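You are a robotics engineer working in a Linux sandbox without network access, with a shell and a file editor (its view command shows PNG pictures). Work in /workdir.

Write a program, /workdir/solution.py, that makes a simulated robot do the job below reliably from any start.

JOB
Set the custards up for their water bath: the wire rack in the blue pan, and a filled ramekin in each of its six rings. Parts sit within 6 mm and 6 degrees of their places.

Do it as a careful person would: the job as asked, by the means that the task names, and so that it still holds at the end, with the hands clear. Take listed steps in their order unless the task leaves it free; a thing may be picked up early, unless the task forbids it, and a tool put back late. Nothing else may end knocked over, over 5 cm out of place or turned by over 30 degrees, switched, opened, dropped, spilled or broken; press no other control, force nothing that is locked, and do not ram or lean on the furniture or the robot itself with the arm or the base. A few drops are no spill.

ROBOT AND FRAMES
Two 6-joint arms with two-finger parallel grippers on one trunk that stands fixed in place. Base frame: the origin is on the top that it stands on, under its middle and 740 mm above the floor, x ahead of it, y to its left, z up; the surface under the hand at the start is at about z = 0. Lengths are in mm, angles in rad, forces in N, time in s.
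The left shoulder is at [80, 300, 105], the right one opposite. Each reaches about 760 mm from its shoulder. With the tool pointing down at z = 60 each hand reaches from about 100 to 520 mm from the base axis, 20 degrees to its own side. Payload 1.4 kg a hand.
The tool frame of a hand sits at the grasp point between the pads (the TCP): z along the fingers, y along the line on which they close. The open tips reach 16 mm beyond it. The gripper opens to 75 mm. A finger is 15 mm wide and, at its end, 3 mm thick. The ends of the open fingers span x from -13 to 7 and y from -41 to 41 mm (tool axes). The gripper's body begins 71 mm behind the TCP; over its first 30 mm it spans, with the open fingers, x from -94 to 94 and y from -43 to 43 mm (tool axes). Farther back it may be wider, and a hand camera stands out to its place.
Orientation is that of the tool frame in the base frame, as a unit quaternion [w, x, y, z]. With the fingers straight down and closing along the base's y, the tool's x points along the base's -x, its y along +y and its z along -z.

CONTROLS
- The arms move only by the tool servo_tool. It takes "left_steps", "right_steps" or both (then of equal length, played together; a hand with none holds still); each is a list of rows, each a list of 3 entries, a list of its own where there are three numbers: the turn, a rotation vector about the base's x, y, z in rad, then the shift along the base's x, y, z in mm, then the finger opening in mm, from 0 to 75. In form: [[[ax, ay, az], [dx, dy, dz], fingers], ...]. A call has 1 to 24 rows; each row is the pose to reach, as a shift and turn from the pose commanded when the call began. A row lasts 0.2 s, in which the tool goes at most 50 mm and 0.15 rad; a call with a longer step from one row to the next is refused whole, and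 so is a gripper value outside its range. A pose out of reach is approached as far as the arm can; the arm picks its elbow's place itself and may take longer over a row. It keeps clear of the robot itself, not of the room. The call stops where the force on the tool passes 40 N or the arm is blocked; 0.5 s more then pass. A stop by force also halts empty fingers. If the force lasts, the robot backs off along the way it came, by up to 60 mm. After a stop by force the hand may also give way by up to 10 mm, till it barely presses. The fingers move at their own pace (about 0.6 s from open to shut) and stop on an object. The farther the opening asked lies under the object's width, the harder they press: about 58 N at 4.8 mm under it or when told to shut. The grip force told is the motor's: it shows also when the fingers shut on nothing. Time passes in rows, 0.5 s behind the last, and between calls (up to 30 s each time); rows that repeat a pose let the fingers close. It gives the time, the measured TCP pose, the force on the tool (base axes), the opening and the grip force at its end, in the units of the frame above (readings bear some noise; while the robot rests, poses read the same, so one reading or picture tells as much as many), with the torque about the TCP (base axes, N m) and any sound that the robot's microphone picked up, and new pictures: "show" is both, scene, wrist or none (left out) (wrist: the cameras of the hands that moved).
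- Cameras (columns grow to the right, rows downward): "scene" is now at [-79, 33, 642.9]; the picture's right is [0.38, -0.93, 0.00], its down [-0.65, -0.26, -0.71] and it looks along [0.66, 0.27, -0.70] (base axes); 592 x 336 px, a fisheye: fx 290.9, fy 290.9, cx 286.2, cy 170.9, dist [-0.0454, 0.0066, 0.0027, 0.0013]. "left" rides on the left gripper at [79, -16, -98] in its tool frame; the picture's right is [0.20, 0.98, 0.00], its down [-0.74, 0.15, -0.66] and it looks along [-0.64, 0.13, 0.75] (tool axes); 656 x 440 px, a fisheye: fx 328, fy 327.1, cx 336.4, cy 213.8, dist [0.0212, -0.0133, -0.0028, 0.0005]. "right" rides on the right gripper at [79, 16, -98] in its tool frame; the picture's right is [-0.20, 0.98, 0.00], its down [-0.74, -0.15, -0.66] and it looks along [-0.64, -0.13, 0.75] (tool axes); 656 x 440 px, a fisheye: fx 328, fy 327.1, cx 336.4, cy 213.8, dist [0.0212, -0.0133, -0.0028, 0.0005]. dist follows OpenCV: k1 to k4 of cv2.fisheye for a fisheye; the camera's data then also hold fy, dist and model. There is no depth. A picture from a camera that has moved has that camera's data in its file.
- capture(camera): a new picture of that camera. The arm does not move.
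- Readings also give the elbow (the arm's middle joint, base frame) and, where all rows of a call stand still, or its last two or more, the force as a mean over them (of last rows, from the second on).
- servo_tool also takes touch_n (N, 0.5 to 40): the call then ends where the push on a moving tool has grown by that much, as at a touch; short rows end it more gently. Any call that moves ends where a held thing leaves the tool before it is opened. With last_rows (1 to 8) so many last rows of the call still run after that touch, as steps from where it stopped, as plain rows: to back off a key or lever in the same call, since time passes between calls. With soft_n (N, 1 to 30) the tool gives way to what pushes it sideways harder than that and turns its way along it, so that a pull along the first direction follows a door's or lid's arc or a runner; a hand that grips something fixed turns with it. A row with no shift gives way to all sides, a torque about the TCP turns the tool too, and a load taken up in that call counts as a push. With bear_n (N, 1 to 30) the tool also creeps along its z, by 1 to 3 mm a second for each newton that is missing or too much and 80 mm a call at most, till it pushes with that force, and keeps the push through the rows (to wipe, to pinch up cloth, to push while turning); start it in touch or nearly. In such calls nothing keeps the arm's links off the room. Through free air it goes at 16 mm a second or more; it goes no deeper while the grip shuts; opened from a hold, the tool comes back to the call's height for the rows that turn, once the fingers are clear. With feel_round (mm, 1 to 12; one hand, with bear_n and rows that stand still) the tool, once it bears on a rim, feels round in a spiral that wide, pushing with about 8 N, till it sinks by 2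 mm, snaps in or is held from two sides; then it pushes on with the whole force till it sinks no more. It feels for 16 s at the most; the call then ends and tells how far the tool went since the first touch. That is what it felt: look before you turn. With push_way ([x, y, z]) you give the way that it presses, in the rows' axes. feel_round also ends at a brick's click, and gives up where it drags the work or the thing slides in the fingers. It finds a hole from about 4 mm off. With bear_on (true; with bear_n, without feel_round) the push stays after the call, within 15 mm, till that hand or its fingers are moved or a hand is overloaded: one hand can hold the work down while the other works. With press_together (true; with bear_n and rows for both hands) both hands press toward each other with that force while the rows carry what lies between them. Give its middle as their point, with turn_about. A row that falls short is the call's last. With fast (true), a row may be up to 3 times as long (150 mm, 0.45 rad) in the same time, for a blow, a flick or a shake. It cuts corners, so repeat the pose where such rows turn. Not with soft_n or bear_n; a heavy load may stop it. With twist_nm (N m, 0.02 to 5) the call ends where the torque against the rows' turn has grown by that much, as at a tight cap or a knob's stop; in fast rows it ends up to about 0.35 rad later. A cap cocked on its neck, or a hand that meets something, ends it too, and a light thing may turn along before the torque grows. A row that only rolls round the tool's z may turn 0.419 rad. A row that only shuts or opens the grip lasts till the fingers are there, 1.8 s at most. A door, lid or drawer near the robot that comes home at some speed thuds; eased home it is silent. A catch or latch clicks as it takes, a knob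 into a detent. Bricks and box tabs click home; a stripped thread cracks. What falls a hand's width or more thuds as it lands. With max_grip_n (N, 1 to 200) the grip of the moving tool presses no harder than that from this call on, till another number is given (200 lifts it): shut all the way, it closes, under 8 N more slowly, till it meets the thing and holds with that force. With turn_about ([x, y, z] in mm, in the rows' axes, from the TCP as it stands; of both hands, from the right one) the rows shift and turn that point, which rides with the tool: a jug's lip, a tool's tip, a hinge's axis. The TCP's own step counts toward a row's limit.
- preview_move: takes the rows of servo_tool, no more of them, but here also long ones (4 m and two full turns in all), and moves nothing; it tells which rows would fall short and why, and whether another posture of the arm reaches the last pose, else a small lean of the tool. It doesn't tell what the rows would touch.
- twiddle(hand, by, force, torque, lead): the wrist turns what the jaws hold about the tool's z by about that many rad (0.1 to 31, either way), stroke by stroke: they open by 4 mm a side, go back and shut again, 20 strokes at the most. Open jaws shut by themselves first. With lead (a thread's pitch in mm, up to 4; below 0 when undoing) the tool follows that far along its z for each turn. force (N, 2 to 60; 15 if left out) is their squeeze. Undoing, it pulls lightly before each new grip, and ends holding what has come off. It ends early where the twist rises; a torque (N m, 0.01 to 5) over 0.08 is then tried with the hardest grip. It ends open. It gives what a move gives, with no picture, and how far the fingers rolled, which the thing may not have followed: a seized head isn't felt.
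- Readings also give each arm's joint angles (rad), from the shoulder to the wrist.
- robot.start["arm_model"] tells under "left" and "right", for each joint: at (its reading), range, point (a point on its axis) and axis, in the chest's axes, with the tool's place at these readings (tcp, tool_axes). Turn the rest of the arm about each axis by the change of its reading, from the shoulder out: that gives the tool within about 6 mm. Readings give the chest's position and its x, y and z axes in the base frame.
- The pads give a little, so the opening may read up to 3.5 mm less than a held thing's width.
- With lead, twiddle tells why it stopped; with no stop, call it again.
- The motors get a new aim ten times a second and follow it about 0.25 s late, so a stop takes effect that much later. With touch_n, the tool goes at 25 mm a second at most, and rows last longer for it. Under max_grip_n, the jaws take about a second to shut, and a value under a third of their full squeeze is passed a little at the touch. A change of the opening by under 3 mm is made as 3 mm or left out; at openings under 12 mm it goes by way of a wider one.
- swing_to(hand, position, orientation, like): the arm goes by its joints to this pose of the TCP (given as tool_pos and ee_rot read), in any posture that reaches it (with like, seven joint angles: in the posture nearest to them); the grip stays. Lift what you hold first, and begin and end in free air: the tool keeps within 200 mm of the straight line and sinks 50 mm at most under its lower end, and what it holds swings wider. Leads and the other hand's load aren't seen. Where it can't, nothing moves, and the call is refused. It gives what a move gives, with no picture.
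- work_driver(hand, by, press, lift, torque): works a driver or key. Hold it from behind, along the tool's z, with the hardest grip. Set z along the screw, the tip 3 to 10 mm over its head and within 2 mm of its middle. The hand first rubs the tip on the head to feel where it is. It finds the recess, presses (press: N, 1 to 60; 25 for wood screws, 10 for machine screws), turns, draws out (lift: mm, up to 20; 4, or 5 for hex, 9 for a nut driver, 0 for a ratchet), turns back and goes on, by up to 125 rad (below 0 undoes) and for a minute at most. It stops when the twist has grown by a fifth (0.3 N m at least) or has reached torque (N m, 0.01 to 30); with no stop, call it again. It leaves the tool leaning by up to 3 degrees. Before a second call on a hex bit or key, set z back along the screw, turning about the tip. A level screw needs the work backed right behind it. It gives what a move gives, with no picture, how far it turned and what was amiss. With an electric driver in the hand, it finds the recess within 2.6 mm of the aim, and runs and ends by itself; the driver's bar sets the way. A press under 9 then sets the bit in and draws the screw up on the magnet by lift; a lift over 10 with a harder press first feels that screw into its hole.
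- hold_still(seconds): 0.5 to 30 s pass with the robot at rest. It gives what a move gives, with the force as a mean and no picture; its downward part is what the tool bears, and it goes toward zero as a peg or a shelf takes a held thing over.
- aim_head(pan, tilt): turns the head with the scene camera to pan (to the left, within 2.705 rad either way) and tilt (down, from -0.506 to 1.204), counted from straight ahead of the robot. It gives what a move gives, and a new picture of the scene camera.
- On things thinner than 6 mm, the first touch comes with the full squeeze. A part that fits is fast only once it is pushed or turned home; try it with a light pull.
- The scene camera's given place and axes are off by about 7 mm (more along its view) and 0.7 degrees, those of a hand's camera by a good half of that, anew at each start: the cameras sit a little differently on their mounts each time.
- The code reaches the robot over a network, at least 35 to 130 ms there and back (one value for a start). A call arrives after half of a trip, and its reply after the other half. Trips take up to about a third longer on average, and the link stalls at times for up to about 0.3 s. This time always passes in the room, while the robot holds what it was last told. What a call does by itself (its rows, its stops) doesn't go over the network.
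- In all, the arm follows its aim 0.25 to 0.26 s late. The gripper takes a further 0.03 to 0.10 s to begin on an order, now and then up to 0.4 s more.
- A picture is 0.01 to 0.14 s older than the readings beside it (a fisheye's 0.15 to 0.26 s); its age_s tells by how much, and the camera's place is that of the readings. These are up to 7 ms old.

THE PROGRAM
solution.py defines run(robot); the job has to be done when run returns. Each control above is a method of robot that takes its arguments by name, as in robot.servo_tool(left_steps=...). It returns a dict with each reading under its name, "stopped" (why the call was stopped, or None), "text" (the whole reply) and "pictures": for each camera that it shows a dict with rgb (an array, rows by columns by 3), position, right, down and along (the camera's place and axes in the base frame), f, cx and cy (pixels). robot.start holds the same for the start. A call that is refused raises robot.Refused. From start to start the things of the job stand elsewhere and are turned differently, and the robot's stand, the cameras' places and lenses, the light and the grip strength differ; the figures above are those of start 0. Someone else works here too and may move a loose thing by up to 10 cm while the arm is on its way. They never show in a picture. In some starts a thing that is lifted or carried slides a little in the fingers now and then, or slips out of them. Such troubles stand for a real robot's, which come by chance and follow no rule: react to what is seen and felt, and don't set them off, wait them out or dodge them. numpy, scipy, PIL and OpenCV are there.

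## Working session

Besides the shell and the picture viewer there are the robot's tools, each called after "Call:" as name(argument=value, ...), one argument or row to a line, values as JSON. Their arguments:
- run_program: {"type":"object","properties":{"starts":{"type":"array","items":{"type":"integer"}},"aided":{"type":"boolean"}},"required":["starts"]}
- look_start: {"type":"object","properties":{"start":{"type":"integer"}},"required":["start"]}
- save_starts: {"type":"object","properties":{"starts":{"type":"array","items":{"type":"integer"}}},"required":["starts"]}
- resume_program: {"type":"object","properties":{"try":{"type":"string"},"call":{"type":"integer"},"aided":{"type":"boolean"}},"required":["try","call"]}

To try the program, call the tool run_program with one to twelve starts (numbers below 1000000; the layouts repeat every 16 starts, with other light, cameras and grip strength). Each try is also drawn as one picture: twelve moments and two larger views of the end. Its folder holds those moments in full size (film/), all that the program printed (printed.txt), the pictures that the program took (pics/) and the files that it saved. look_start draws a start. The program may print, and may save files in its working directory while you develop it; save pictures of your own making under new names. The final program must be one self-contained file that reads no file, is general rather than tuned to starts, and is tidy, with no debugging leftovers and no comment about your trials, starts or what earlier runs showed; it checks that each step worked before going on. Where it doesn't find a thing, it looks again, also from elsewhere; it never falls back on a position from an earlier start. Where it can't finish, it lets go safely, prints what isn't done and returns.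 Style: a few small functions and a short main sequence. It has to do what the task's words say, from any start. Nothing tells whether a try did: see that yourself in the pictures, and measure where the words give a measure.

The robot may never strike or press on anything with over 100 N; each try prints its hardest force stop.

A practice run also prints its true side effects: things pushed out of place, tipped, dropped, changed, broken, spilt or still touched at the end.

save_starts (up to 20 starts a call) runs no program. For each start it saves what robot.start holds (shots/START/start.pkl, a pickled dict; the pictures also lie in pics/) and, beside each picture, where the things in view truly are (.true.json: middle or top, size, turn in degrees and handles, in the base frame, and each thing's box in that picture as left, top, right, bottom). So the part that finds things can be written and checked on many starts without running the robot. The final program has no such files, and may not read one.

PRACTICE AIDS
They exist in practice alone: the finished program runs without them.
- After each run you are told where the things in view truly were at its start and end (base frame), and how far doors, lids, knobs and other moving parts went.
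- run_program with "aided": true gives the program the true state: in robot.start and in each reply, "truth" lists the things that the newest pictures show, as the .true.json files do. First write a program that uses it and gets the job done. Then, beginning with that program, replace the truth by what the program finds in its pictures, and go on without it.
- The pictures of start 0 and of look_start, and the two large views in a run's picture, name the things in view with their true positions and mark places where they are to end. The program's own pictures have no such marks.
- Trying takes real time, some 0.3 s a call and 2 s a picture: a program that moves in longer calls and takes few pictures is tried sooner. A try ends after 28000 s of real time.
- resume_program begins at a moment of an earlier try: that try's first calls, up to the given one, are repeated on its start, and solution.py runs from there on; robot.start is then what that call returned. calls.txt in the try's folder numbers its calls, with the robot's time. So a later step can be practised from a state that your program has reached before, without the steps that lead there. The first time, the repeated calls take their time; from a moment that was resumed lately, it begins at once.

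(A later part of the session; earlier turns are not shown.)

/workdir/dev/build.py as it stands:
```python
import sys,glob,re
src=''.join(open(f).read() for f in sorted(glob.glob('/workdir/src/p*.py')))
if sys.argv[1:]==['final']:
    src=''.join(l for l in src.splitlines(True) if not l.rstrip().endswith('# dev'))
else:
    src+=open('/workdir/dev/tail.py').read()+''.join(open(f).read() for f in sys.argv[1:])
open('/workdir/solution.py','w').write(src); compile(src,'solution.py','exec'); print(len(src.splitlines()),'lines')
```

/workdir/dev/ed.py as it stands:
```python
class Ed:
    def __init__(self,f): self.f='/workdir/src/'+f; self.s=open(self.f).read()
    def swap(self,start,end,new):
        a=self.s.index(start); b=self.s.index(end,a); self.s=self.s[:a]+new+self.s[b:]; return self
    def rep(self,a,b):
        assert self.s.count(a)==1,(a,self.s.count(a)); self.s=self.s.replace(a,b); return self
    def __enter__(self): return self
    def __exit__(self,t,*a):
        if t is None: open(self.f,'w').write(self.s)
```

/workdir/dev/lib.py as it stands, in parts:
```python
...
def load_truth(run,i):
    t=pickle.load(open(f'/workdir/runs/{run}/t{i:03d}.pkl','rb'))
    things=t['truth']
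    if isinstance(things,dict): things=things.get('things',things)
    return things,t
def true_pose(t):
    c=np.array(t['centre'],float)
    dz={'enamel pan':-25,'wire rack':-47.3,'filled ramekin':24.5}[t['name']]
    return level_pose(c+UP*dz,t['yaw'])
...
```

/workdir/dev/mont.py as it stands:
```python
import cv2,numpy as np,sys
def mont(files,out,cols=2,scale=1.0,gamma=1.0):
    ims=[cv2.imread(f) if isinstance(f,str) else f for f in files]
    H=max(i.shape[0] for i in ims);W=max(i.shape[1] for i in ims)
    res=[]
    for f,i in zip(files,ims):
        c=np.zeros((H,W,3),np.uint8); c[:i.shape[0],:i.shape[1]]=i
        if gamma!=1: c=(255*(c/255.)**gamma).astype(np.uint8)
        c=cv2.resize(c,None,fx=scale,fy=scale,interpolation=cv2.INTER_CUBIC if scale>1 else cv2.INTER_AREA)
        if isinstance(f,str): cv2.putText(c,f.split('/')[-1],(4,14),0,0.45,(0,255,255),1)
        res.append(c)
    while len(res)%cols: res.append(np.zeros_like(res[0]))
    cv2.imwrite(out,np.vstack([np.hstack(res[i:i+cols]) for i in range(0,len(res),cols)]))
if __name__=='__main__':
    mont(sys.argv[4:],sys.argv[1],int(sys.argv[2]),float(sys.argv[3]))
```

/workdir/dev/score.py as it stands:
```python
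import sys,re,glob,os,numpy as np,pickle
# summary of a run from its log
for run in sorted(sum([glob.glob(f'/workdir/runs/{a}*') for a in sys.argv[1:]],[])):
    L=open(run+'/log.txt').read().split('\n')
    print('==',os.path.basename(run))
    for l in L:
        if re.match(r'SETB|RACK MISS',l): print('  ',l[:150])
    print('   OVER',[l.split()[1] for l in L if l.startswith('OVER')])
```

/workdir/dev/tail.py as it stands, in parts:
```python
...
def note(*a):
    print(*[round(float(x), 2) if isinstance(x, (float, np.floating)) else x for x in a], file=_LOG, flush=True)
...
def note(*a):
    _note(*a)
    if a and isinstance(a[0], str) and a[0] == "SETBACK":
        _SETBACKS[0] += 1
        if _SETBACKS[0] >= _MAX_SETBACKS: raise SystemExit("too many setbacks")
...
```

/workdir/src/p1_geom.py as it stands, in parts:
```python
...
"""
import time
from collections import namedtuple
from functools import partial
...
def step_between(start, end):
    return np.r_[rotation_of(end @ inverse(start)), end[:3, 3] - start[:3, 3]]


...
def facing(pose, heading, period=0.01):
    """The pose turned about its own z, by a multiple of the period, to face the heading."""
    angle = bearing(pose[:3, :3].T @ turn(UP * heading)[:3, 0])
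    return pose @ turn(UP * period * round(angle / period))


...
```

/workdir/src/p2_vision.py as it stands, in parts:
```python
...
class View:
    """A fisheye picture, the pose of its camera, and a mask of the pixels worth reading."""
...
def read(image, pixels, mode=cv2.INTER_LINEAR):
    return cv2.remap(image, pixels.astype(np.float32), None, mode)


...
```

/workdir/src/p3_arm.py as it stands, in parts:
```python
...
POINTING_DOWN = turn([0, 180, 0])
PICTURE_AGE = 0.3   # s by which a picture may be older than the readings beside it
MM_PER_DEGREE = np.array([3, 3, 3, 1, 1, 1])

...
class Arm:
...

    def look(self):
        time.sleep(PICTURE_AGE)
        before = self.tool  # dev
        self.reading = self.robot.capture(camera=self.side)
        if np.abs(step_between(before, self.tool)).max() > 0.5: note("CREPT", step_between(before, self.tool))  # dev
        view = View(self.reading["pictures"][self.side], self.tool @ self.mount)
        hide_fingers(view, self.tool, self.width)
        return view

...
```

Call:
run_program(
  starts=[8,9,10,11,12,13,14,15],
  aided=true,
)

```text
start 8: the program crashed; ended at 12 s after 7 calls; force stops 0; side effects: none; picture: runs/021_start8/film.png
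truly, at the start (base frame, mm): enamel pan middle [372.0, 227.0, 25.0], turned -89.0 degrees; wire rack middle [383.0, 575.0, 47.0], turned -1.0 degrees; filled ramekin middle [155.0, -192.0, 31.0], turned -168.0 degrees; filled ramekin middle [408.0, -235.0, 31.0], turned 175.0 degrees; filled ramekin middle [534.0, -227.0, 29.0], turned -128.0 degrees; filled ramekin middle [219.0, -52.0, 34.0], turned -21.0 degrees; filled ramekin middle [338.0, -52.0, 34.0], turned 2.0 degrees; filled ramekin middle [544.0, -68.0, 24.0], turned -13.0 degrees; bath leaflet middle [609.0, 232.0, 133.0], turned -88.0 degrees; ramekin board middle [338.0, -111.0, 5.0], turned -90.0 degrees
truly, at the end (base frame, mm): enamel pan middle [372.0, 227.0, 25.0], turned -89.0 degrees; wire rack middle [383.0, 575.0, 47.0], turned -1.0 degrees; filled ramekin middle [155.0, -192.0, 31.0], turned -168.0 degrees; filled ramekin middle [408.0, -235.0, 31.0], turned 175.0 degrees; filled ramekin middle [534.0, -227.0, 29.0], turned -128.0 degrees; filled ramekin middle [219.0, -52.0, 34.0], turned -21.0 degrees; filled ramekin middle [338.0, -52.0, 34.0], turned 2.0 degrees; filled ramekin middle [544.0, -68.0, 24.0], turned -13.0 degrees; ramekin board middle [338.0, -111.0, 5.0], turned -90.0 degrees; bath leaflet middle [609.0, 232.0, 133.0], turned -88.0 degrees
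Traceback (most recent call last):
  File "solution.py", line 1230, in run
    def run(robot): _run(_Spy(robot))
                    ~~~~^^^^^^^^^^^^^
  File "solution.py", line 1168, in run
    if persist(job, set_rack):
       ~~~~~~~^^^^^^^^^^^^^^^
  File "solution.py", line 1153, in persist
    step(job, *arguments)
    ~~~~^^^^^^^^^^^^^^^^^
  File "solution.py", line 974, in set_rack
    job.rack = find_rack(job)
               ~~~~~~~~~^^^^^
  File "solution.py", line 872, in find_rack
    view = look_down_on(arm, spot)
  File "solution.py", line 737, in look_down_on
    return arm.look()
           ~~~~~~~~^^
  File "solution.py", line 616, in look
    if np.abs(step_between(before, self.tool)).max() > 0.5: note("CREPT", step_between(before, self.tool))  # dev
                                   ^^^^^^^^^
  File "solution.py", line 560, in tool
    return self.true_tool(self.joints, self.errors)
                          ^^^^^^^^^^^
  File "solution.py", line 548, in joints
    return np.degrees(self.reading[self.side + "_joint angles"])[JOINTS]
                      ~~~~~~~~~~~~^^^^^^^^^^^^^^^^^^^^^^^^^^^^^
KeyError: 'left_joint angles'

start 9: the program crashed; ended at 12 s after 7 calls; force stops 0; side effects: none; picture: runs/021_start9/film.png
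truly, at the start (base frame, mm): enamel pan middle [386.0, 235.0, 25.0], turned -86.0 degrees; wire rack middle [414.0, 566.0, 47.0], turned 0.0 degrees; filled ramekin middle [154.0, -203.0, 31.0], turned -103.0 degrees; filled ramekin middle [292.0, -192.0, 34.0], turned -127.0 degrees; filled ramekin middle [480.0, -151.0, 34.0], turned -6.0 degrees; filled ramekin middle [129.0, 4.0, 29.0], turned -28.0 degrees; filled ramekin middle [329.0, -27.0, 34.0], turned 4.0 degrees; filled ramekin middle [447.0, -22.0, 34.0], turned 27.0 degrees; bath leaflet middle [623.0, 230.0, 133.0], turned -90.0 degrees; ramekin board middle [331.0, -86.0, 5.0], turned -88.0 degrees
truly, at the end (base frame, mm): enamel pan middle [386.0, 235.0, 25.0], turned -86.0 degrees; wire rack middle [414.0, 566.0, 47.0], turned 0.0 degrees; filled ramekin middle [154.0, -203.0, 31.0], turned -103.0 degrees; filled ramekin middle [292.0, -192.0, 34.0], turned -127.0 degrees; filled ramekin middle [480.0, -151.0, 34.0], turned -6.0 degrees; filled ramekin middle [129.0, 4.0, 29.0], turned -28.0 degrees; filled ramekin middle [329.0, -27.0, 34.0], turned 4.0 degrees; filled ramekin middle [447.0, -22.0, 34.0], turned 27.0 degrees; ramekin board middle [331.0, -86.0, 5.0], turned -88.0 degrees; bath leaflet middle [623.0, 230.0, 133.0], turned -90.0 degrees
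Traceback (most recent call last):
  File "solution.py", line 1230, in run
    def run(robot): _run(_Spy(robot))
                    ~~~~^^^^^^^^^^^^^
  File "solution.py", line 1168, in run
    if persist(job, set_rack):
       ~~~~~~~^^^^^^^^^^^^^^^
  File "solution.py", line 1153, in persist
    step(job, *arguments)
    ~~~~^^^^^^^^^^^^^^^^^
  File "solution.py", line 974, in set_rack
    job.rack = find_rack(job)
               ~~~~~~~~~^^^^^
  File "solution.py", line 872, in find_rack
    view = look_down_on(arm, spot)
  File "solution.py", line 737, in look_down_on
    return arm.look()
           ~~~~~~~~^^
  File "solution.py", line 616, in look
    if np.abs(step_between(before, self.tool)).max() > 0.5: note("CREPT", step_between(before, self.tool))  # dev
                                   ^^^^^^^^^
  File "solution.py", line 560, in tool
    return self.true_tool(self.joints, self.errors)
                          ^^^^^^^^^^^
  File "solution.py", line 548, in joints
    return np.degrees(self.reading[self.side + "_joint angles"])[JOINTS]
                      ~~~~~~~~~~~~^^^^^^^^^^^^^^^^^^^^^^^^^^^^^
KeyError: 'left_joint angles'

start 10: the program crashed; ended at 12 s after 7 calls; force stops 0; side effects: none; picture: runs/021_start10/film.png
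truly, at the start (base frame, mm): enamel pan middle [373.0, 244.0, 25.0], turned -95.0 degrees; wire rack middle [340.0, 570.0, 47.0], turned -8.0 degrees; filled ramekin middle [163.0, -135.0, 32.0], turned 86.0 degrees; filled ramekin middle [340.0, -150.0, 34.0], turned -64.0 degrees; filled ramekin middle [499.0, -212.0, 30.0], turned 144.0 degrees; filled ramekin middle [140.0, 11.0, 30.0], turned 41.0 degrees; filled ramekin middle [335.0, -31.0, 34.0], turned 5.0 degrees; filled ramekin middle [524.0, -53.0, 30.0], turned 150.0 degrees; bath leaflet middle [623.0, 230.0, 133.0], turned -90.0 degrees; ramekin board middle [338.0, -90.0, 5.0], turned -87.0 degrees
truly, at the end (base frame, mm): enamel pan middle [373.0, 244.0, 25.0], turned -95.0 degrees; wire rack middle [340.0, 570.0, 47.0], turned -8.0 degrees; filled ramekin middle [163.0, -135.0, 32.0], turned 86.0 degrees; filled ramekin middle [340.0, -150.0, 34.0], turned -64.0 degrees; filled ramekin middle [499.0, -212.0, 30.0], turned 144.0 degrees; filled ramekin middle [140.0, 11.0, 30.0], turned 41.0 degrees; filled ramekin middle [335.0, -31.0, 34.0], turned 5.0 degrees; filled ramekin middle [524.0, -53.0, 30.0], turned 150.0 degrees; ramekin board middle [338.0, -90.0, 5.0], turned -87.0 degrees; bath leaflet middle [623.0, 230.0, 133.0], turned -90.0 degrees
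Traceback (most recent call last):
  File "solution.py", line 1230, in run
    def run(robot): _run(_Spy(robot))
                    ~~~~^^^^^^^^^^^^^
  File "solution.py", line 1168, in run
    if persist(job, set_rack):
       ~~~~~~~^^^^^^^^^^^^^^^
  File "solution.py", line 1153, in persist
    step(job, *arguments)
    ~~~~^^^^^^^^^^^^^^^^^
  File "solution.py", line 974, in set_rack
    job.rack = find_rack(job)
               ~~~~~~~~~^^^^^
  File "solution.py", line 872, in find_rack
    view = look_down_on(arm, spot)
  File "solution.py", line 737, in look_down_on
    return arm.look()
           ~~~~~~~~^^
  File "solution.py", line 616, in look
    if np.abs(step_between(before, self.tool)).max() > 0.5: note("CREPT", step_between(before, self.tool))  # dev
                                   ^^^^^^^^^
  File "solution.py", line 560, in tool
    return self.true_tool(self.joints, self.errors)
                          ^^^^^^^^^^^
  File "solution.py", line 548, in joints
    return np.degrees(self.reading[self.side + "_joint angles"])[JOINTS]
                      ~~~~~~~~~~~~^^^^^^^^^^^^^^^^^^^^^^^^^^^^^
KeyError: 'left_joint angles'

start 11: the program crashed; ended at 12 s after 7 calls; force stops 0; side effects: none; picture: runs/021_start11/film.png
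truly, at the start (base frame, mm): enamel pan middle [338.0, 166.0, 25.0], turned -88.0 degrees; wire rack middle [299.0, 530.0, 47.0], turned -5.0 degrees; filled ramekin middle [163.0, -94.0, 34.0], turned -92.0 degrees; filled ramekin middle [318.0, -204.0, 34.0], turned -67.0 degrees; filled ramekin middle [490.0, -236.0, 33.0], turned 177.0 degrees; filled ramekin middle [133.0, 44.0, 24.0], turned 116.0 degrees; filled ramekin middle [318.0, -86.0, 34.0], turned 2.0 degrees; filled ramekin middle [453.0, -113.0, 34.0], turned -163.0 degrees; ramekin board middle [318.0, -145.0, 5.0], turned -90.0 degrees; bath leaflet middle [573.0, 180.0, 133.0], turned -90.0 degrees
truly, at the end (base frame, mm): enamel pan middle [338.0, 166.0, 25.0], turned -88.0 degrees; wire rack middle [299.0, 530.0, 47.0], turned -5.0 degrees; filled ramekin middle [163.0, -94.0, 34.0], turned -92.0 degrees; filled ramekin middle [318.0, -204.0, 34.0], turned -67.0 degrees; filled ramekin middle [490.0, -236.0, 33.0], turned 177.0 degrees; filled ramekin middle [133.0, 44.0, 24.0], turned 116.0 degrees; filled ramekin middle [318.0, -86.0, 34.0], turned 2.0 degrees; filled ramekin middle [453.0, -113.0, 34.0], turned -163.0 degrees; ramekin board middle [318.0, -145.0, 5.0], turned -90.0 degrees; bath leaflet middle [573.0, 180.0, 133.0], turned -90.0 degrees
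Traceback (most recent call last):
  File "solution.py", line 1230, in run
    def run(robot): _run(_Spy(robot))
                    ~~~~^^^^^^^^^^^^^
  File "solution.py", line 1168, in run
    if persist(job, set_rack):
       ~~~~~~~^^^^^^^^^^^^^^^
  File "solution.py", line 1153, in persist
    step(job, *arguments)
    ~~~~^^^^^^^^^^^^^^^^^
  File "solution.py", line 974, in set_rack
    job.rack = find_rack(job)
               ~~~~~~~~~^^^^^
  File "solution.py", line 872, in find_rack
    view = look_down_on(arm, spot)
  File "solution.py", line 737, in look_down_on
    return arm.look()
           ~~~~~~~~^^
  File "solution.py", line 616, in look
    if np.abs(step_between(before, self.tool)).max() > 0.5: note("CREPT", step_between(before, self.tool))  # dev
                                   ^^^^^^^^^
  File "solution.py", line 560, in tool
    return self.true_tool(self.joints, self.errors)
                          ^^^^^^^^^^^
  File "solution.py", line 548, in joints
    return np.degrees(self.reading[self.side + "_joint angles"])[JOINTS]
                      ~~~~~~~~~~~~^^^^^^^^^^^^^^^^^^^^^^^^^^^^^
KeyError: 'left_joint angles'

start 12: the program crashed; ended at 12 s after 7 calls; force stops 0; side effects: none; picture: runs/021_start12/film.png
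truly, at the start (base frame, mm): enamel pan middle [374.0, 209.0, 25.0], turned -90.0 degrees; wire rack middle [362.0, 578.0, 47.0], turned -1.0 degrees; filled ramekin middle [192.0, -230.0, 30.0], turned -34.0 degrees; filled ramekin middle [364.0, -245.0, 24.0], turned -92.0 degrees; filled ramekin middle [474.0, -187.0, 34.0], turned -178.0 degrees; filled ramekin middle [232.0, -34.0, 34.0], turned -21.0 degrees; filled ramekin middle [351.0, -34.0, 34.0], turned 2.0 degrees; filled ramekin middle [469.0, -33.0, 34.0], turned 25.0 degrees; bath leaflet middle [623.0, 230.0, 133.0], turned -90.0 degrees; ramekin board middle [351.0, -93.0, 5.0], turned -90.0 degrees
truly, at the end (base frame, mm): enamel pan middle [374.0, 209.0, 25.0], turned -90.0 degrees; wire rack middle [362.0, 578.0, 47.0], turned -1.0 degrees; filled ramekin middle [192.0, -230.0, 30.0], turned -34.0 degrees; filled ramekin middle [364.0, -245.0, 24.0], turned -92.0 degrees; filled ramekin middle [474.0, -187.0, 34.0], turned -178.0 degrees; filled ramekin middle [232.0, -34.0, 34.0], turned -21.0 degrees; filled ramekin middle [351.0, -34.0, 34.0], turned 2.0 degrees; filled ramekin middle [469.0, -33.0, 34.0], turned 25.0 degrees; ramekin board middle [351.0, -93.0, 5.0], turned -90.0 degrees; bath leaflet middle [623.0, 230.0, 133.0], turned -90.0 degrees
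Traceback (most recent call last):
  File "solution.py", line 1230, in run
    def run(robot): _run(_Spy(robot))
                    ~~~~^^^^^^^^^^^^^
  File "solution.py", line 1168, in run
    if persist(job, set_rack):
       ~~~~~~~^^^^^^^^^^^^^^^
  File "solution.py", line 1153, in persist
    step(job, *arguments)
    ~~~~^^^^^^^^^^^^^^^^^
  File "solution.py", line 974, in set_rack
    job.rack = find_rack(job)
               ~~~~~~~~~^^^^^
  File "solution.py", line 872, in find_rack
    view = look_down_on(arm, spot)
  File "solution.py", line 737, in look_down_on
    return arm.look()
           ~~~~~~~~^^
  File "solution.py", line 616, in look
    if np.abs(step_between(before, self.tool)).max() > 0.5: note("CREPT", step_between(before, self.tool))  # dev
                                   ^^^^^^^^^
  File "solution.py", line 560, in tool
    return self.true_tool(self.joints, self.errors)
                          ^^^^^^^^^^^
  File "solution.py", line 548, in joints
    return np.degrees(self.reading[self.side + "_joint angles"])[JOINTS]
                      ~~~~~~~~~~~~^^^^^^^^^^^^^^^^^^^^^^^^^^^^^
KeyError: 'left_joint angles'

start 13: the program crashed; ended at 12 s after 7 calls; force stops 0; side effects: none; picture: runs/021_start13/film.png
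truly, at the start (base frame, mm): enamel pan middle [368.0, 230.0, 25.0], turned -90.0 degrees; wire rack middle [371.0, 572.0, 47.0], turned -2.0 degrees; filled ramekin middle [155.0, -164.0, 24.0], turned 94.0 degrees; filled ramekin middle [388.0, -151.0, 34.0], turned -70.0 degrees; filled ramekin middle [519.0, -218.0, 32.0], turned -81.0 degrees; filled ramekin middle [259.0, -16.0, 34.0], turned 34.0 degrees; filled ramekin middle [394.0, -32.0, 34.0], turned -1.0 degrees; filled ramekin middle [513.0, -38.0, 34.0], turned 22.0 degrees; bath leaflet middle [599.0, 234.0, 133.0], turned -91.0 degrees; ramekin board middle [391.0, -92.0, 5.0], turned -93.0 degrees
truly, at the end (base frame, mm): enamel pan middle [368.0, 230.0, 25.0], turned -90.0 degrees; wire rack middle [371.0, 572.0, 47.0], turned -2.0 degrees; filled ramekin middle [155.0, -164.0, 24.0], turned 94.0 degrees; filled ramekin middle [388.0, -151.0, 34.0], turned -70.0 degrees; filled ramekin middle [519.0, -218.0, 32.0], turned -81.0 degrees; filled ramekin middle [259.0, -16.0, 34.0], turned 34.0 degrees; filled ramekin middle [394.0, -32.0, 34.0], turned -1.0 degrees; filled ramekin middle [513.0, -38.0, 34.0], turned 22.0 degrees; ramekin board middle [391.0, -92.0, 5.0], turned -93.0 degrees; bath leaflet middle [599.0, 234.0, 133.0], turned -91.0 degrees
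Traceback (most recent call last):
  File "solution.py", line 1230, in run
    def run(robot): _run(_Spy(robot))
                    ~~~~^^^^^^^^^^^^^
  File "solution.py", line 1168, in run
    if persist(job, set_rack):
       ~~~~~~~^^^^^^^^^^^^^^^
  File "solution.py", line 1153, in persist
    step(job, *arguments)
    ~~~~^^^^^^^^^^^^^^^^^
  File "solution.py", line 974, in set_rack
    job.rack = find_rack(job)
               ~~~~~~~~~^^^^^
  File "solution.py", line 872, in find_rack
    view = look_down_on(arm, spot)
  File "solution.py", line 737, in look_down_on
    return arm.look()
           ~~~~~~~~^^
  File "solution.py", line 616, in look
    if np.abs(step_between(before, self.tool)).max() > 0.5: note("CREPT", step_between(before, self.tool))  # dev
                                   ^^^^^^^^^
  File "solution.py", line 560, in tool
    return self.true_tool(self.joints, self.errors)
                          ^^^^^^^^^^^
  File "solution.py", line 548, in joints
    return np.degrees(self.reading[self.side + "_joint angles"])[JOINTS]
                      ~~~~~~~~~~~~^^^^^^^^^^^^^^^^^^^^^^^^^^^^^
KeyError: 'left_joint angles'

start 14: the program crashed; ended at 12 s after 7 calls; force stops 0; side effects: none; picture: runs/021_start14/film.png
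truly, at the start (base frame, mm): enamel pan middle [376.0, 243.0, 25.0], turned -89.0 degrees; wire rack middle [346.0, 551.0, 47.0], turned 5.0 degrees; filled ramekin middle [302.0, -207.0, 34.0], turned 145.0 degrees; filled ramekin middle [433.0, -197.0, 34.0], turned 9.0 degrees; filled ramekin middle [589.0, -175.0, 30.0], turned -179.0 degrees; filled ramekin middle [206.0, -15.0, 30.0], turned 62.0 degrees; filled ramekin middle [397.0, -46.0, 34.0], turned 4.0 degrees; filled ramekin middle [599.0, -66.0, 24.0], turned -10.0 degrees; ramekin board middle [398.0, -105.0, 5.0], turned -88.0 degrees; bath leaflet middle [631.0, 242.0, 133.0], turned -91.0 degrees
truly, at the end (base frame, mm): enamel pan middle [376.0, 243.0, 25.0], turned -89.0 degrees; wire rack middle [346.0, 551.0, 47.0], turned 5.0 degrees; filled ramekin middle [302.0, -207.0, 34.0], turned 145.0 degrees; filled ramekin middle [433.0, -197.0, 34.0], turned 9.0 degrees; filled ramekin middle [589.0, -175.0, 30.0], turned -179.0 degrees; filled ramekin middle [206.0, -15.0, 30.0], turned 62.0 degrees; filled ramekin middle [397.0, -46.0, 34.0], turned 4.0 degrees; filled ramekin middle [599.0, -66.0, 24.0], turned -10.0 degrees; ramekin board middle [398.0, -105.0, 5.0], turned -88.0 degrees; bath leaflet middle [631.0, 242.0, 133.0], turned -91.0 degrees
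Traceback (most recent call last):
  File "solution.py", line 1230, in run
    def run(robot): _run(_Spy(robot))
                    ~~~~^^^^^^^^^^^^^
  File "solution.py", line 1168, in run
    if persist(job, set_rack):
       ~~~~~~~^^^^^^^^^^^^^^^
  File "solution.py", line 1153, in persist
    step(job, *arguments)
    ~~~~^^^^^^^^^^^^^^^^^
  File "solution.py", line 974, in set_rack
    job.rack = find_rack(job)
               ~~~~~~~~~^^^^^
  File "solution.py", line 872, in find_rack
    view = look_down_on(arm, spot)
  File "solution.py", line 737, in look_down_on
    return arm.look()
           ~~~~~~~~^^
  File "solution.py", line 616, in look
    if np.abs(step_between(before, self.tool)).max() > 0.5: note("CREPT", step_between(before, self.tool))  # dev
                                   ^^^^^^^^^
  File "solution.py", line 560, in tool
    return self.true_tool(self.joints, self.errors)
                          ^^^^^^^^^^^
  File "solution.py", line 548, in joints
    return np.degrees(self.reading[self.side + "_joint angles"])[JOINTS]
                      ~~~~~~~~~~~~^^^^^^^^^^^^^^^^^^^^^^^^^^^^^
KeyError: 'left_joint angles'

start 15: the program crashed; ended at 12 s after 7 calls; force stops 0; side effects: none; picture: runs/021_start15/film.png
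truly, at the start (base frame, mm): enamel pan middle [377.0, 248.0, 25.0], turned -92.0 degrees; wire rack middle [370.0, 565.0, 47.0], turned 2.0 degrees; filled ramekin middle [228.0, -181.0, 34.0], turned -84.0 degrees; filled ramekin middle [383.0, -180.0, 34.0], turned -66.0 degrees; filled ramekin middle [530.0, -181.0, 31.0], turned -84.0 degrees; filled ramekin middle [123.0, -24.0, 24.0], turned 88.0 degrees; filled ramekin middle [333.0, -49.0, 34.0], turned 8.0 degrees; filled ramekin middle [451.0, -36.0, 34.0], turned 31.0 degrees; ramekin board middle [340.0, -108.0, 5.0], turned -84.0 degrees; bath leaflet middle [627.0, 219.0, 133.0], turned -89.0 degrees
truly, at the end (base frame, mm): enamel pan middle [377.0, 248.0, 25.0], turned -92.0 degrees; wire rack middle [370.0, 565.0, 47.0], turned 2.0 degrees; filled ramekin middle [228.0, -181.0, 34.0], turned -84.0 degrees; filled ramekin middle [383.0, -180.0, 34.0], turned -66.0 degrees; filled ramekin middle [530.0, -181.0, 31.0], turned -84.0 degrees; filled ramekin middle [123.0, -24.0, 24.0], turned 88.0 degrees; filled ramekin middle [333.0, -49.0, 34.0], turned 8.0 degrees; filled ramekin middle [451.0, -36.0, 34.0], turned 31.0 degrees; ramekin board middle [340.0, -108.0, 5.0], turned -84.0 degrees; bath leaflet middle [627.0, 219.0, 133.0], turned -89.0 degrees
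Traceback (most recent call last):
  File "solution.py", line 1230, in run
    def run(robot): _run(_Spy(robot))
                    ~~~~^^^^^^^^^^^^^
  File "solution.py", line 1168, in run
    if persist(job, set_rack):
       ~~~~~~~^^^^^^^^^^^^^^^
  File "solution.py", line 1153, in persist
    step(job, *arguments)
    ~~~~^^^^^^^^^^^^^^^^^
  File "solution.py", line 974, in set_rack
    job.rack = find_rack(job)
               ~~~~~~~~~^^^^^
  File "solution.py", line 872, in find_rack
    view = look_down_on(arm, spot)
  File "solution.py", line 737, in look_down_on
    return arm.look()
           ~~~~~~~~^^
  File "solution.py", line 616, in look
    if np.abs(step_between(before, self.tool)).max() > 0.5: note("CREPT", step_between(before, self.tool))  # dev
                                   ^^^^^^^^^
  File "solution.py", line 560, in tool
    return self.true_tool(self.joints, self.errors)
                          ^^^^^^^^^^^
  File "solution.py", line 548, in joints
    return np.degrees(self.reading[self.side + "_joint angles"])[JOINTS]
                      ~~~~~~~~~~~~^^^^^^^^^^^^^^^^^^^^^^^^^^^^^
KeyError: 'left_joint angles'
```

```bash
cd /workdir && cat > /tmp/e6.py <<'E'
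exec(open('/workdir/dev/ed.py').read())
with Ed('p1_geom.py') as e:
    e.rep('import time\n','')
with Ed('p3_arm.py') as e:
    e.swap('    def look(self):','        hide_fingers','''    def look(self):
        """A picture from the hand, taken once the arm has come to rest."""
        before = self.tool  # dev
        self.reading = self.robot.hold_still(seconds=0.5)
        if np.abs(step_between(before, self.tool)).max() > 0.5: note("CREPT", step_between(before, self.tool))  # dev
        view = View(self.robot.capture(camera=self.side)["pictures"][self.side], self.tool @ self.mount)
''')
    e.rep('''PICTURE_AGE = 0.3   # s by which a picture may be older than the readings beside it
''','')
E
python3 /tmp/e6.py; python3 dev/build.py; rm -rf runs/021*/v*.pkl
```

```text
1228 lines
```

Call:
run_program(
  starts=[14],
  aided=true,
)

```text
start 14: the program ran to its end; ended at 910 s after 606 calls; force stops 0; side effects: none; picture: runs/022_start14/film.png
truly, at the start (base frame, mm): enamel pan middle [376.0, 243.0, 25.0], turned -89.0 degrees; wire rack middle [346.0, 551.0, 47.0], turned 5.0 degrees; filled ramekin middle [302.0, -207.0, 34.0], turned 145.0 degrees; filled ramekin middle [433.0, -197.0, 34.0], turned 9.0 degrees; filled ramekin middle [589.0, -175.0, 30.0], turned -179.0 degrees; filled ramekin middle [206.0, -15.0, 30.0], turned 62.0 degrees; filled ramekin middle [397.0, -46.0, 34.0], turned 4.0 degrees; filled ramekin middle [599.0, -66.0, 24.0], turned -10.0 degrees; ramekin board middle [398.0, -105.0, 5.0], turned -88.0 degrees; bath leaflet middle [631.0, 242.0, 133.0], turned -91.0 degrees
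truly, at the end (base frame, mm): enamel pan middle [376.0, 243.0, 25.0], turned -89.0 degrees; wire rack middle [375.0, 240.0, 51.0], turned -89.0 degrees; filled ramekin middle [433.0, 134.0, 37.0], turned -141.0 degrees; filled ramekin middle [319.0, 346.0, 37.0], turned 145.0 degrees; filled ramekin middle [324.0, 131.0, 37.0], turned -66.0 degrees; filled ramekin middle [428.0, 348.0, 37.0], turned 138.0 degrees; filled ramekin middle [430.0, 243.0, 37.0], turned 100.0 degrees; filled ramekin middle [321.0, 240.0, 37.0], turned 72.0 degrees; ramekin board middle [398.0, -105.0, 5.0], turned -88.0 degrees
Setback: stopped in row 7 (left hand): the held thing left the tool; the commanded pose is now the measured one
The rack and all six ramekins are set.
```

```bash
cd /workdir && grep -c CREPT runs/022_start14/log.txt; grep CREPT runs/022_start14/log.txt | head; python3 dev/score.py 022 | cut -c1-120; grep -h "^RING" runs/022_start14/log.txt | awk '$3>0.7' | tail -8
```

```text
22
CREPT [-0.1 -0.1 -0.   0.6 -0.5  0.2]
CREPT [ 0.1 -0.1  0.   0.   0.   0.6]
CREPT [ 0.   0.1  0.   0.  -0.  -0.6]
CREPT [ 0.  -0.2 -0.   0.8  0.1  0.9]
CREPT [ 0.1 -0.1 -0.   0.2  0.2  0.6]
CREPT [-0.1  0.1  0.1 -1.1  0.3 -0.6]
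CREPT [ 0.1 -0.1  0.  -0.1 -0.1  0.7]
CREPT [-0.1  0.1  0.  -0.4 -0.2 -0.5]
CREPT [-0.   0.  -0.1  0.4 -0.7  0. ]
CREPT [-0.2  0.1 -0.1  0.2 -0.2 -0.9]
== 022_start14
   RACK MISS 1.0 [-0.  -0.   0.3  0.4 -2.3  3.2] 0.6 2.18
   SETBACK 415.9 stopped in row 7 (left hand): the held thing left the tool; the commanded pose is now the measured one
   OVER ['1.32', '0.78', '4.73', '1.77', '1.49', '0.98']
RING 4 0.93 161 [-1.1  1.8 -1.7] 1.31
RING 5 0.97 167 [ 0.8  2.2 -1.4] 1.29
RING 0 0.92 156 [ 1.2  3.1 -1. ] 0.99
RING 1 0.93 153 [-0.6  2.4 -0.7] 1.08
RING 2 0.8 130 [-0.4 -0.1  0.6] 0.83
RING 3 0.93 153 [ 0.   2.4 -1.4] 1.36
RING 4 0.92 155 [-1.   1.6 -1.7] 1.22
RING 5 0.95 156 [ 0.7  2.3 -1.5] 1.41
```

Call:
run_program(
  starts=[8,9,10,11,12,13,15],
  aided=true,
)

```text
start 8: the program ran to its end; ended at 847 s after 564 calls; force stops 0; side effects: none; picture: runs/023_start8/film.png
truly, at the start (base frame, mm): enamel pan middle [372.0, 227.0, 25.0], turned -89.0 degrees; wire rack middle [383.0, 575.0, 47.0], turned -1.0 degrees; filled ramekin middle [155.0, -192.0, 31.0], turned -168.0 degrees; filled ramekin middle [408.0, -235.0, 31.0], turned 175.0 degrees; filled ramekin middle [534.0, -227.0, 29.0], turned -128.0 degrees; filled ramekin middle [219.0, -52.0, 34.0], turned -21.0 degrees; filled ramekin middle [338.0, -52.0, 34.0], turned 2.0 degrees; filled ramekin middle [544.0, -68.0, 24.0], turned -13.0 degrees; bath leaflet middle [609.0, 232.0, 133.0], turned -88.0 degrees; ramekin board middle [338.0, -111.0, 5.0], turned -90.0 degrees
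truly, at the end (base frame, mm): enamel pan middle [372.0, 227.0, 25.0], turned -89.0 degrees; wire rack middle [370.0, 225.0, 51.0], turned -89.0 degrees; filled ramekin middle [426.0, 119.0, 37.0], turned -150.0 degrees; filled ramekin middle [316.0, 226.0, 37.0], turned -64.0 degrees; filled ramekin middle [318.0, 116.0, 37.0], turned 1.0 degrees; filled ramekin middle [423.0, 334.0, 37.0], turned 62.0 degrees; filled ramekin middle [424.0, 225.0, 37.0], turned 66.0 degrees; filled ramekin middle [314.0, 332.0, 37.0], turned 162.0 degrees; ramekin board middle [338.0, -111.0, 5.0], turned -90.0 degrees; bath leaflet middle [609.0, 232.0, 133.0], turned -88.0 degrees
Setback: stopped in row 6 (left hand): the held thing left the tool; the commanded pose is now the measured one
The rack and all six ramekins are set.

start 9: the program ran to its end; ended at 918 s after 610 calls; force stops 0; side effects: none; picture: runs/023_start9/film.png
truly, at the start (base frame, mm): enamel pan middle [386.0, 235.0, 25.0], turned -86.0 degrees; wire rack middle [414.0, 566.0, 47.0], turned 0.0 degrees; filled ramekin middle [154.0, -203.0, 31.0], turned -103.0 degrees; filled ramekin middle [292.0, -192.0, 34.0], turned -127.0 degrees; filled ramekin middle [480.0, -151.0, 34.0], turned -6.0 degrees; filled ramekin middle [129.0, 4.0, 29.0], turned -28.0 degrees; filled ramekin middle [329.0, -27.0, 34.0], turned 4.0 degrees; filled ramekin middle [447.0, -22.0, 34.0], turned 27.0 degrees; bath leaflet middle [623.0, 230.0, 133.0], turned -90.0 degrees; ramekin board middle [331.0, -86.0, 5.0], turned -88.0 degrees
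truly, at the end (base frame, mm): enamel pan middle [386.0, 235.0, 25.0], turned -86.0 degrees; wire rack middle [388.0, 235.0, 51.0], turned -86.0 degrees; filled ramekin middle [329.0, 340.0, 37.0], turned -40.0 degrees; filled ramekin middle [336.0, 230.0, 37.0], turned -16.0 degrees; filled ramekin middle [344.0, 123.0, 37.0], turned 103.0 degrees; filled ramekin middle [436.0, 346.0, 37.0], turned 147.0 degrees; filled ramekin middle [445.0, 239.0, 37.0], turned 47.0 degrees; filled ramekin middle [451.0, 132.0, 37.0], turned 122.0 degrees; ramekin board middle [331.0, -86.0, 5.0], turned -88.0 degrees
Setback: the rack does not sit in the middle of the pan
Setback: the hand cannot get at the ramekin
Setback: stopped in row 10 (right hand): the held thing left the tool; the commanded pose is now the measured one
The rack and all six ramekins are set.

start 10: the program ran to its end; ended at 889 s after 593 calls; force stops 0; side effects: none; picture: runs/023_start10/film.png
truly, at the start (base frame, mm): enamel pan middle [373.0, 244.0, 25.0], turned -95.0 degrees; wire rack middle [340.0, 570.0, 47.0], turned -8.0 degrees; filled ramekin middle [163.0, -135.0, 32.0], turned 86.0 degrees; filled ramekin middle [340.0, -150.0, 34.0], turned -64.0 degrees; filled ramekin middle [499.0, -212.0, 30.0], turned 144.0 degrees; filled ramekin middle [140.0, 11.0, 30.0], turned 41.0 degrees; filled ramekin middle [335.0, -31.0, 34.0], turned 5.0 degrees; filled ramekin middle [524.0, -53.0, 30.0], turned 150.0 degrees; bath leaflet middle [623.0, 230.0, 133.0], turned -90.0 degrees; ramekin board middle [338.0, -90.0, 5.0], turned -87.0 degrees
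truly, at the end (base frame, mm): enamel pan middle [373.0, 244.0, 25.0], turned -95.0 degrees; wire rack middle [371.0, 243.0, 51.0], turned -95.0 degrees; filled ramekin middle [416.0, 131.0, 37.0], turned -163.0 degrees; filled ramekin middle [327.0, 355.0, 37.0], turned 73.0 degrees; filled ramekin middle [308.0, 140.0, 37.0], turned -123.0 degrees; filled ramekin middle [434.0, 345.0, 37.0], turned -146.0 degrees; filled ramekin middle [425.0, 239.0, 37.0], turned 61.0 degrees; filled ramekin middle [318.0, 248.0, 37.0], turned -66.0 degrees; ramekin board middle [338.0, -90.0, 5.0], turned -87.0 degrees
Setback: the rack does not sit in the middle of the pan
Setback: the hand cannot get at the ramekin
The rack and all six ramekins are set.

start 11: the program ran to its end; ended at 853 s after 588 calls; force stops 0; side effects: none; picture: runs/023_start11/film.png
truly, at the start (base frame, mm): enamel pan middle [338.0, 166.0, 25.0], turned -88.0 degrees; wire rack middle [299.0, 530.0, 47.0], turned -5.0 degrees; filled ramekin middle [163.0, -94.0, 34.0], turned -92.0 degrees; filled ramekin middle [318.0, -204.0, 34.0], turned -67.0 degrees; filled ramekin middle [490.0, -236.0, 33.0], turned 177.0 degrees; filled ramekin middle [133.0, 44.0, 24.0], turned 116.0 degrees; filled ramekin middle [318.0, -86.0, 34.0], turned 2.0 degrees; filled ramekin middle [453.0, -113.0, 34.0], turned -163.0 degrees; ramekin board middle [318.0, -145.0, 5.0], turned -90.0 degrees; bath leaflet middle [573.0, 180.0, 133.0], turned -90.0 degrees
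truly, at the end (base frame, mm): enamel pan middle [299.0, 226.0, 25.0], turned -88.0 degrees; wire rack middle [299.0, 223.0, 51.0], turned -87.0 degrees; filled ramekin middle [354.0, 226.0, 37.0], turned -15.0 degrees; filled ramekin middle [240.0, 328.0, 37.0], turned 58.0 degrees; filled ramekin middle [251.0, 112.0, 37.0], turned -86.0 degrees; filled ramekin middle [347.0, 334.0, 37.0], turned -133.0 degrees; filled ramekin middle [358.0, 117.0, 37.0], turned 67.0 degrees; filled ramekin middle [245.0, 221.0, 37.0], turned -93.0 degrees; ramekin board middle [318.0, -145.0, 5.0], turned -90.0 degrees; bath leaflet middle [573.0, 180.0, 133.0], turned -90.0 degrees
Setback: the rack does not sit in the middle of the pan
The rack and all six ramekins are set.

start 12: the program ran to its end; ended at 876 s after 594 calls; force stops 0; side effects: none; picture: runs/023_start12/film.png
truly, at the start (base frame, mm): enamel pan middle [374.0, 209.0, 25.0], turned -90.0 degrees; wire rack middle [362.0, 578.0, 47.0], turned -1.0 degrees; filled ramekin middle [192.0, -230.0, 30.0], turned -34.0 degrees; filled ramekin middle [364.0, -245.0, 24.0], turned -92.0 degrees; filled ramekin middle [474.0, -187.0, 34.0], turned -178.0 degrees; filled ramekin middle [232.0, -34.0, 34.0], turned -21.0 degrees; filled ramekin middle [351.0, -34.0, 34.0], turned 2.0 degrees; filled ramekin middle [469.0, -33.0, 34.0], turned 25.0 degrees; bath leaflet middle [623.0, 230.0, 133.0], turned -90.0 degrees; ramekin board middle [351.0, -93.0, 5.0], turned -90.0 degrees
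truly, at the end (base frame, mm): enamel pan middle [374.0, 209.0, 25.0], turned -90.0 degrees; wire rack middle [373.0, 208.0, 51.0], turned -90.0 degrees; filled ramekin middle [321.0, 315.0, 37.0], turned 63.0 degrees; filled ramekin middle [319.0, 100.0, 37.0], turned 21.0 degrees; filled ramekin middle [320.0, 208.0, 37.0], turned -51.0 degrees; filled ramekin middle [428.0, 317.0, 37.0], turned 47.0 degrees; filled ramekin middle [428.0, 209.0, 37.0], turned 68.0 degrees; filled ramekin middle [427.0, 99.0, 37.0], turned 141.0 degrees; ramekin board middle [351.0, -93.0, 5.0], turned -90.0 degrees
Setback: the ramekin has been moved
Setback: stopped in row 6 (right hand): the held thing left the tool; the commanded pose is now the measured one
The rack and all six ramekins are set.

start 13: the program ran to its end; ended at 852 s after 584 calls; force stops 0; side effects: none; picture: runs/023_start13/film.png
truly, at the start (base frame, mm): enamel pan middle [368.0, 230.0, 25.0], turned -90.0 degrees; wire rack middle [371.0, 572.0, 47.0], turned -2.0 degrees; filled ramekin middle [155.0, -164.0, 24.0], turned 94.0 degrees; filled ramekin middle [388.0, -151.0, 34.0], turned -70.0 degrees; filled ramekin middle [519.0, -218.0, 32.0], turned -81.0 degrees; filled ramekin middle [259.0, -16.0, 34.0], turned 34.0 degrees; filled ramekin middle [394.0, -32.0, 34.0], turned -1.0 degrees; filled ramekin middle [513.0, -38.0, 34.0], turned 22.0 degrees; bath leaflet middle [599.0, 234.0, 133.0], turned -91.0 degrees; ramekin board middle [391.0, -92.0, 5.0], turned -93.0 degrees
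truly, at the end (base frame, mm): enamel pan middle [368.0, 230.0, 25.0], turned -90.0 degrees; wire rack middle [366.0, 229.0, 51.0], turned -90.0 degrees; filled ramekin middle [420.0, 229.0, 37.0], turned 150.0 degrees; filled ramekin middle [312.0, 337.0, 37.0], turned 64.0 degrees; filled ramekin middle [312.0, 121.0, 37.0], turned 33.0 degrees; filled ramekin middle [419.0, 337.0, 37.0], turned 103.0 degrees; filled ramekin middle [420.0, 122.0, 37.0], turned 68.0 degrees; filled ramekin middle [312.0, 229.0, 37.0], turned 155.0 degrees; ramekin board middle [391.0, -92.0, 5.0], turned -93.0 degrees; bath leaflet middle [599.0, 234.0, 133.0], turned -91.0 degrees
The rack and all six ramekins are set.

start 15: the program ran to its end; ended at 884 s after 578 calls; force stops 0; side effects: none; picture: runs/023_start15/film.png
truly, at the start (base frame, mm): enamel pan middle [377.0, 248.0, 25.0], turned -92.0 degrees; wire rack middle [370.0, 565.0, 47.0], turned 2.0 degrees; filled ramekin middle [228.0, -181.0, 34.0], turned -84.0 degrees; filled ramekin middle [383.0, -180.0, 34.0], turned -66.0 degrees; filled ramekin middle [530.0, -181.0, 31.0], turned -84.0 degrees; filled ramekin middle [123.0, -24.0, 24.0], turned 88.0 degrees; filled ramekin middle [333.0, -49.0, 34.0], turned 8.0 degrees; filled ramekin middle [451.0, -36.0, 34.0], turned 31.0 degrees; ramekin board middle [340.0, -108.0, 5.0], turned -84.0 degrees; bath leaflet middle [627.0, 219.0, 133.0], turned -89.0 degrees
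truly, at the end (base frame, mm): enamel pan middle [377.0, 248.0, 25.0], turned -92.0 degrees; wire rack middle [376.0, 244.0, 51.0], turned -92.0 degrees; filled ramekin middle [427.0, 134.0, 37.0], turned 70.0 degrees; filled ramekin middle [321.0, 246.0, 37.0], turned 25.0 degrees; filled ramekin middle [317.0, 138.0, 37.0], turned 18.0 degrees; filled ramekin middle [435.0, 350.0, 37.0], turned -95.0 degrees; filled ramekin middle [431.0, 244.0, 37.0], turned 71.0 degrees; filled ramekin middle [327.0, 355.0, 37.0], turned 175.0 degrees; ramekin board middle [340.0, -108.0, 5.0], turned -84.0 degrees
Setback: the rack does not sit in the middle of the pan
Setback: the hand cannot get at the ramekin
The rack and all six ramekins are set.
```

```bash
cd /workdir && cat > dev/final.py <<'E'
exec(open('/workdir/dev/lib.py').read())
np.set_printoptions(precision=1)
for run in sorted(sum([glob.glob(f'/workdir/runs/{a}*') for a in sys.argv[1:]],[])):
    run=os.path.basename(run); L=open(f'runs/{run}/log.txt').read().split('\n'); print('==',run)
    for k,l in enumerate(L):
        if l.startswith('RACK MISS'):
            i=int([x for x in L[:k] if x.startswith('  snap')][-1].split()[1]); th,_=load_truth(run,i)
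            T,R=[facing([true_pose(t) for t in th if t['name']==n][0],-90,180) for n in ('enamel pan','wire rack')]
            print('  ',l[:48],'true',step_between(T,R)[2:5])
        elif l.startswith('SETB'): print('  ',l[:70])
E
python3 dev/final.py 023 022; for s in 9 10 15; do grep -B9 "SETBACK.*cannot get" runs/023_start$s/log.txt | grep -v snap | cut -c1-230; done
```

```text
== 022_start14
   RACK MISS 1.0 [-0.  -0.   0.3  0.4 -2.3  3.2] 0. true [-0. -1. -3.]
   SETBACK 415.9 stopped in row 7 (left hand): the held thing left the to
== 023_start10
   RACK MISS 1.0 [-0.   0.   0.5 -2.3 -3.2  3.2] 1. true [ 0. -4. -4.]
   SETBACK 100.7 the rack does not sit in the middle of the pan
   RACK MISS 0.99 [-0.  -0.   0.4 -2.3 -3.2  3.2] 1 true [ 0. -4. -4.]
   RACK MISS 0.99 [-0.  -0.   0.4 -1.5 -0.6  3.2] 1 true [ 0. -3. -1.]
   SETBACK 210.0 the hand cannot get at the ramekin
== 023_start11
   RACK MISS 0.97 [-0.  -0.   0.8  0.8 -3.5  3.2] 1 true [ 0. -2. -4.]
   SETBACK 99.2 the rack does not sit in the middle of the pan
   RACK MISS 0.98 [-0.   0.   0.6  0.6 -3.5  3.2] 1 true [ 0. -2. -4.]
   RACK MISS 0.97 [-0.   0.   1.6  2.  -2.5  3.2] 1 true [ 1.  0. -3.]
== 023_start12
   RACK MISS 0.96 [-0.   0.   0.3  1.2 -0.5  3.2] 0 true [ 0. -1. -1.]
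   SETBACK 544.7 the ramekin has been moved
   SETBACK 571.4 stopped in row 6 (right hand): the held thing left the t
== 023_start13
   RACK MISS 1.0 [-0.   0.  -0.2 -1.  -0.9  3.1] 0. true [ 0. -2. -1.]
== 023_start15
   RACK MISS 1.0 [-0.  -0.  -0.1  0.1 -3.4  3.3] 0. true [-0. -2. -4.]
   SETBACK 103.4 the rack does not sit in the middle of the pan
   RACK MISS 1.0 [-0.   0.  -0.1 -0.1 -3.4  3.3] 0. true [-0. -2. -4.]
   SETBACK 164.2 the hand cannot get at the ramekin
== 023_start8
   RACK MISS 1.0 [-0.  -0.   0.1 -0.8 -1.9  3.1] 0. true [-0. -2. -2.]
   SETBACK 146.6 stopped in row 6 (left hand): the held thing left the to
== 023_start9
   RACK MISS 0.98 [-0.  -0.  -0.   2.9 -3.6  3.2] 0 true [ 1.  3. -4.]
   SETBACK 100.5 the rack does not sit in the middle of the pan
   RACK MISS 0.98 [-0.  -0.  -0.1  3.1 -3.3  3.2] 0 true [ 1.  3. -4.]
   RACK MISS 0.98 [-0.  -0.  -0.4  2.3  0.5  3.2] 0 true [-0.  2.  0.]
   SETBACK 210.9 the hand cannot get at the ramekin
   SETBACK 380.2 stopped in row 10 (right hand): the held thing left the 
ramekin 0.98 117 [ 127.    -4.5   55.8   -8.    -0.8 -137.3] d [-0.3 -0.7 -0.1  0.9  0.4  0.8]
    . l t 206.6 n 9 at [ 98.7  29.7 107.5] miss [ 1.5  3.3 11.  -0.3  1.2 44.3] F [0.1, -2.3, -0.1] w 27.6  ["left hand out of reach, approached as far as the arm can: row 2 (row 2: the arm would meet the robot's body; short by 7.
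ramekin 0.99 119 [ 127.    -4.6   55.8   -8.2   -0.8 -136.7] d [-0.  -0.2 -0.  -0.  -0.   0.1]
    . l t 208.5 n 8 at [ 98.2  29.6 107.5] miss [ 1.6  3.4 10.3 -1.   1.5 48.4] F [-0.2, -1.2, 1.7] w 27.6  ["left hand out of reach, approached as far as the arm can: row 1 (row 1: the arm would meet the robot's body; short by 4.
    . l t 209.3 n 5 at [ 98.2  29.6 107.5] miss [ 1.1  2.4  7.2 -0.7  1.1 33.9] F [0.5, -1.1, 1.7] w 27.6  ["left hand out of reach, approached as far as the arm can: row 1 (row 1: the arm would meet the robot's body; short by 5.0
    . l t 210.2 n 5 at [ 98.2  29.6 107.5] miss [ 1.1  2.4  7.2 -0.7  1.1 33.9] F [0.2, -2.4, 0.9] w 27.6  ["left hand out of reach, approached as far as the arm can: row 1 (row 1: the arm would meet the robot's body; short by 6.0
    . l t 210.9 n 5 at [ 98.2  29.6 107.5] miss [ 1.1  2.4  7.2 -0.7  1.1 33.9] F [0.6, -1.8, 1.1] w 27.6  ["left hand out of reach, approached as far as the arm can: row 1 (row 1: the arm would meet the robot's body; short by 6.0
SETBACK 210.9 the hand cannot get at the ramekin
ramekin 1.0 124 [ 136.8    9.4   57.    -7.8    2.7 -134.8] d [-0.  -0.7  0.1  0.7 -1.7  0.1]
    . l t 205.5 n 7 at [105.1  42.7  78.4] miss [-0.3  0.3 -0.4 -3.2  0.4 17. ] F [-0.8, -2.3, 2.2] w 27.6  ["left hand out of reach, approached as far as the arm can: row 4 (row 4: the arm would meet the robot's body; short by 5.
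ramekin 0.98 112 [ 138.1    9.9   57.2   -7.8    2.9 -134.5] d [-0.2  0.  -0.   1.3  0.6  0.2]
    . l t 207.5 n 5 at [105.1  42.7  78.4] miss [-0.   0.3 -0.8 -4.9  0.3 20.8] F [-1.2, -0.4, 0.8] w 27.6  ["left hand out of reach, approached as far as the arm can: row 1 (row 1: the arm would meet the robot's body; short by 4.
    . l t 208.4 n 4 at [106.6  43.8  73.6] miss [-0.  -0.  -0.5 -1.9  1.2  9.8] F [-0.9, 0.0, 1.0] w 27.6  ["left hand out of reach, approached as far as the arm can: row 2 (row 2: the arm would meet the robot's body; short by 6.0
    . l t 209.2 n 4 at [106.6  43.8  73.6] miss [-0.   0.1 -0.5 -2.4  0.9 11.2] F [-1.4, 0.3, 0.3] w 27.6  ["left hand out of reach, approached as far as the arm can: row 1 (row 1: the arm would meet the robot's body; short by 3.0
    . l t 210.0 n 4 at [106.6  44.   73.3] miss [ 0.   0.1 -0.5 -2.4  1.2 10.9] F [-1.8, -0.4, 1.0] w 27.6  ["left hand out of reach, approached as far as the arm can: row 1 (row 1: the arm would meet the robot's body; short by 3.
SETBACK 210.0 the hand cannot get at the ramekin
ramekin 0.87 106 [ 118.4  -30.8   50.7    1.3    0.9 -154.8] d [-1.3  0.1  0.  -0.5 -2.3  0. ]
    . l t 159.1 n 7 at [103.3   9.5  71. ] miss [-0.  -0.2 -0.3 -0.7  0.2 10.8] F [0.1, -1.9, 1.0] w 27.7  ["left hand out of reach, approached as far as the arm can: row 5 (row 5: the arm would meet the robot's body; short by 5.0
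CREPT [ 0.  -0.   0.1  0.6  0.1  0. ]
ramekin 0.85 92 [ 119.7  -30.8   51.2    0.9    1.  -154.9] d [-0.1 -0.4  0.   1.4  0.   0.5]
    . l t 161.1 n 4 at [103.9   9.5  71. ] miss [ 0.1  0.2 -0.2 -1.3  0.3 14.4] F [-0.7, 0.0, 0.6] w 27.7  ["left hand out of reach, approached as far as the arm can: row 1 (row 1: the arm would meet the robot's body; short by 3.0
    . l t 162.2 n 4 at [103.9   9.5  71. ] miss [ 0.1  0.1 -0.1 -0.9  0.2 10.1] F [0.0, -1.0, 0.6] w 27.7  ["left hand out of reach, approached as far as the arm can: row 2 (row 2: the arm would meet the robot's body; short by 8.0
    . l t 163.2 n 4 at [103.9   9.5  71. ] miss [ 0.1  0.1 -0.1 -0.9  0.2 10.1] F [-0.7, 0.0, 1.0] w 27.7  ["left hand out of reach, approached as far as the arm can: row 2 (row 2: the arm would meet the robot's body; short by 8.0
    . l t 164.2 n 4 at [103.9   9.5  71. ] miss [ 0.1  0.1 -0.1 -0.9  0.2 10.1] F [-0.9, -0.8, 1.7] w 27.7  ["left hand out of reach, approached as far as the arm can: row 2 (row 2: the arm would meet the robot's body; short by 8.
SETBACK 164.2 the hand cannot get at the ramekin
```

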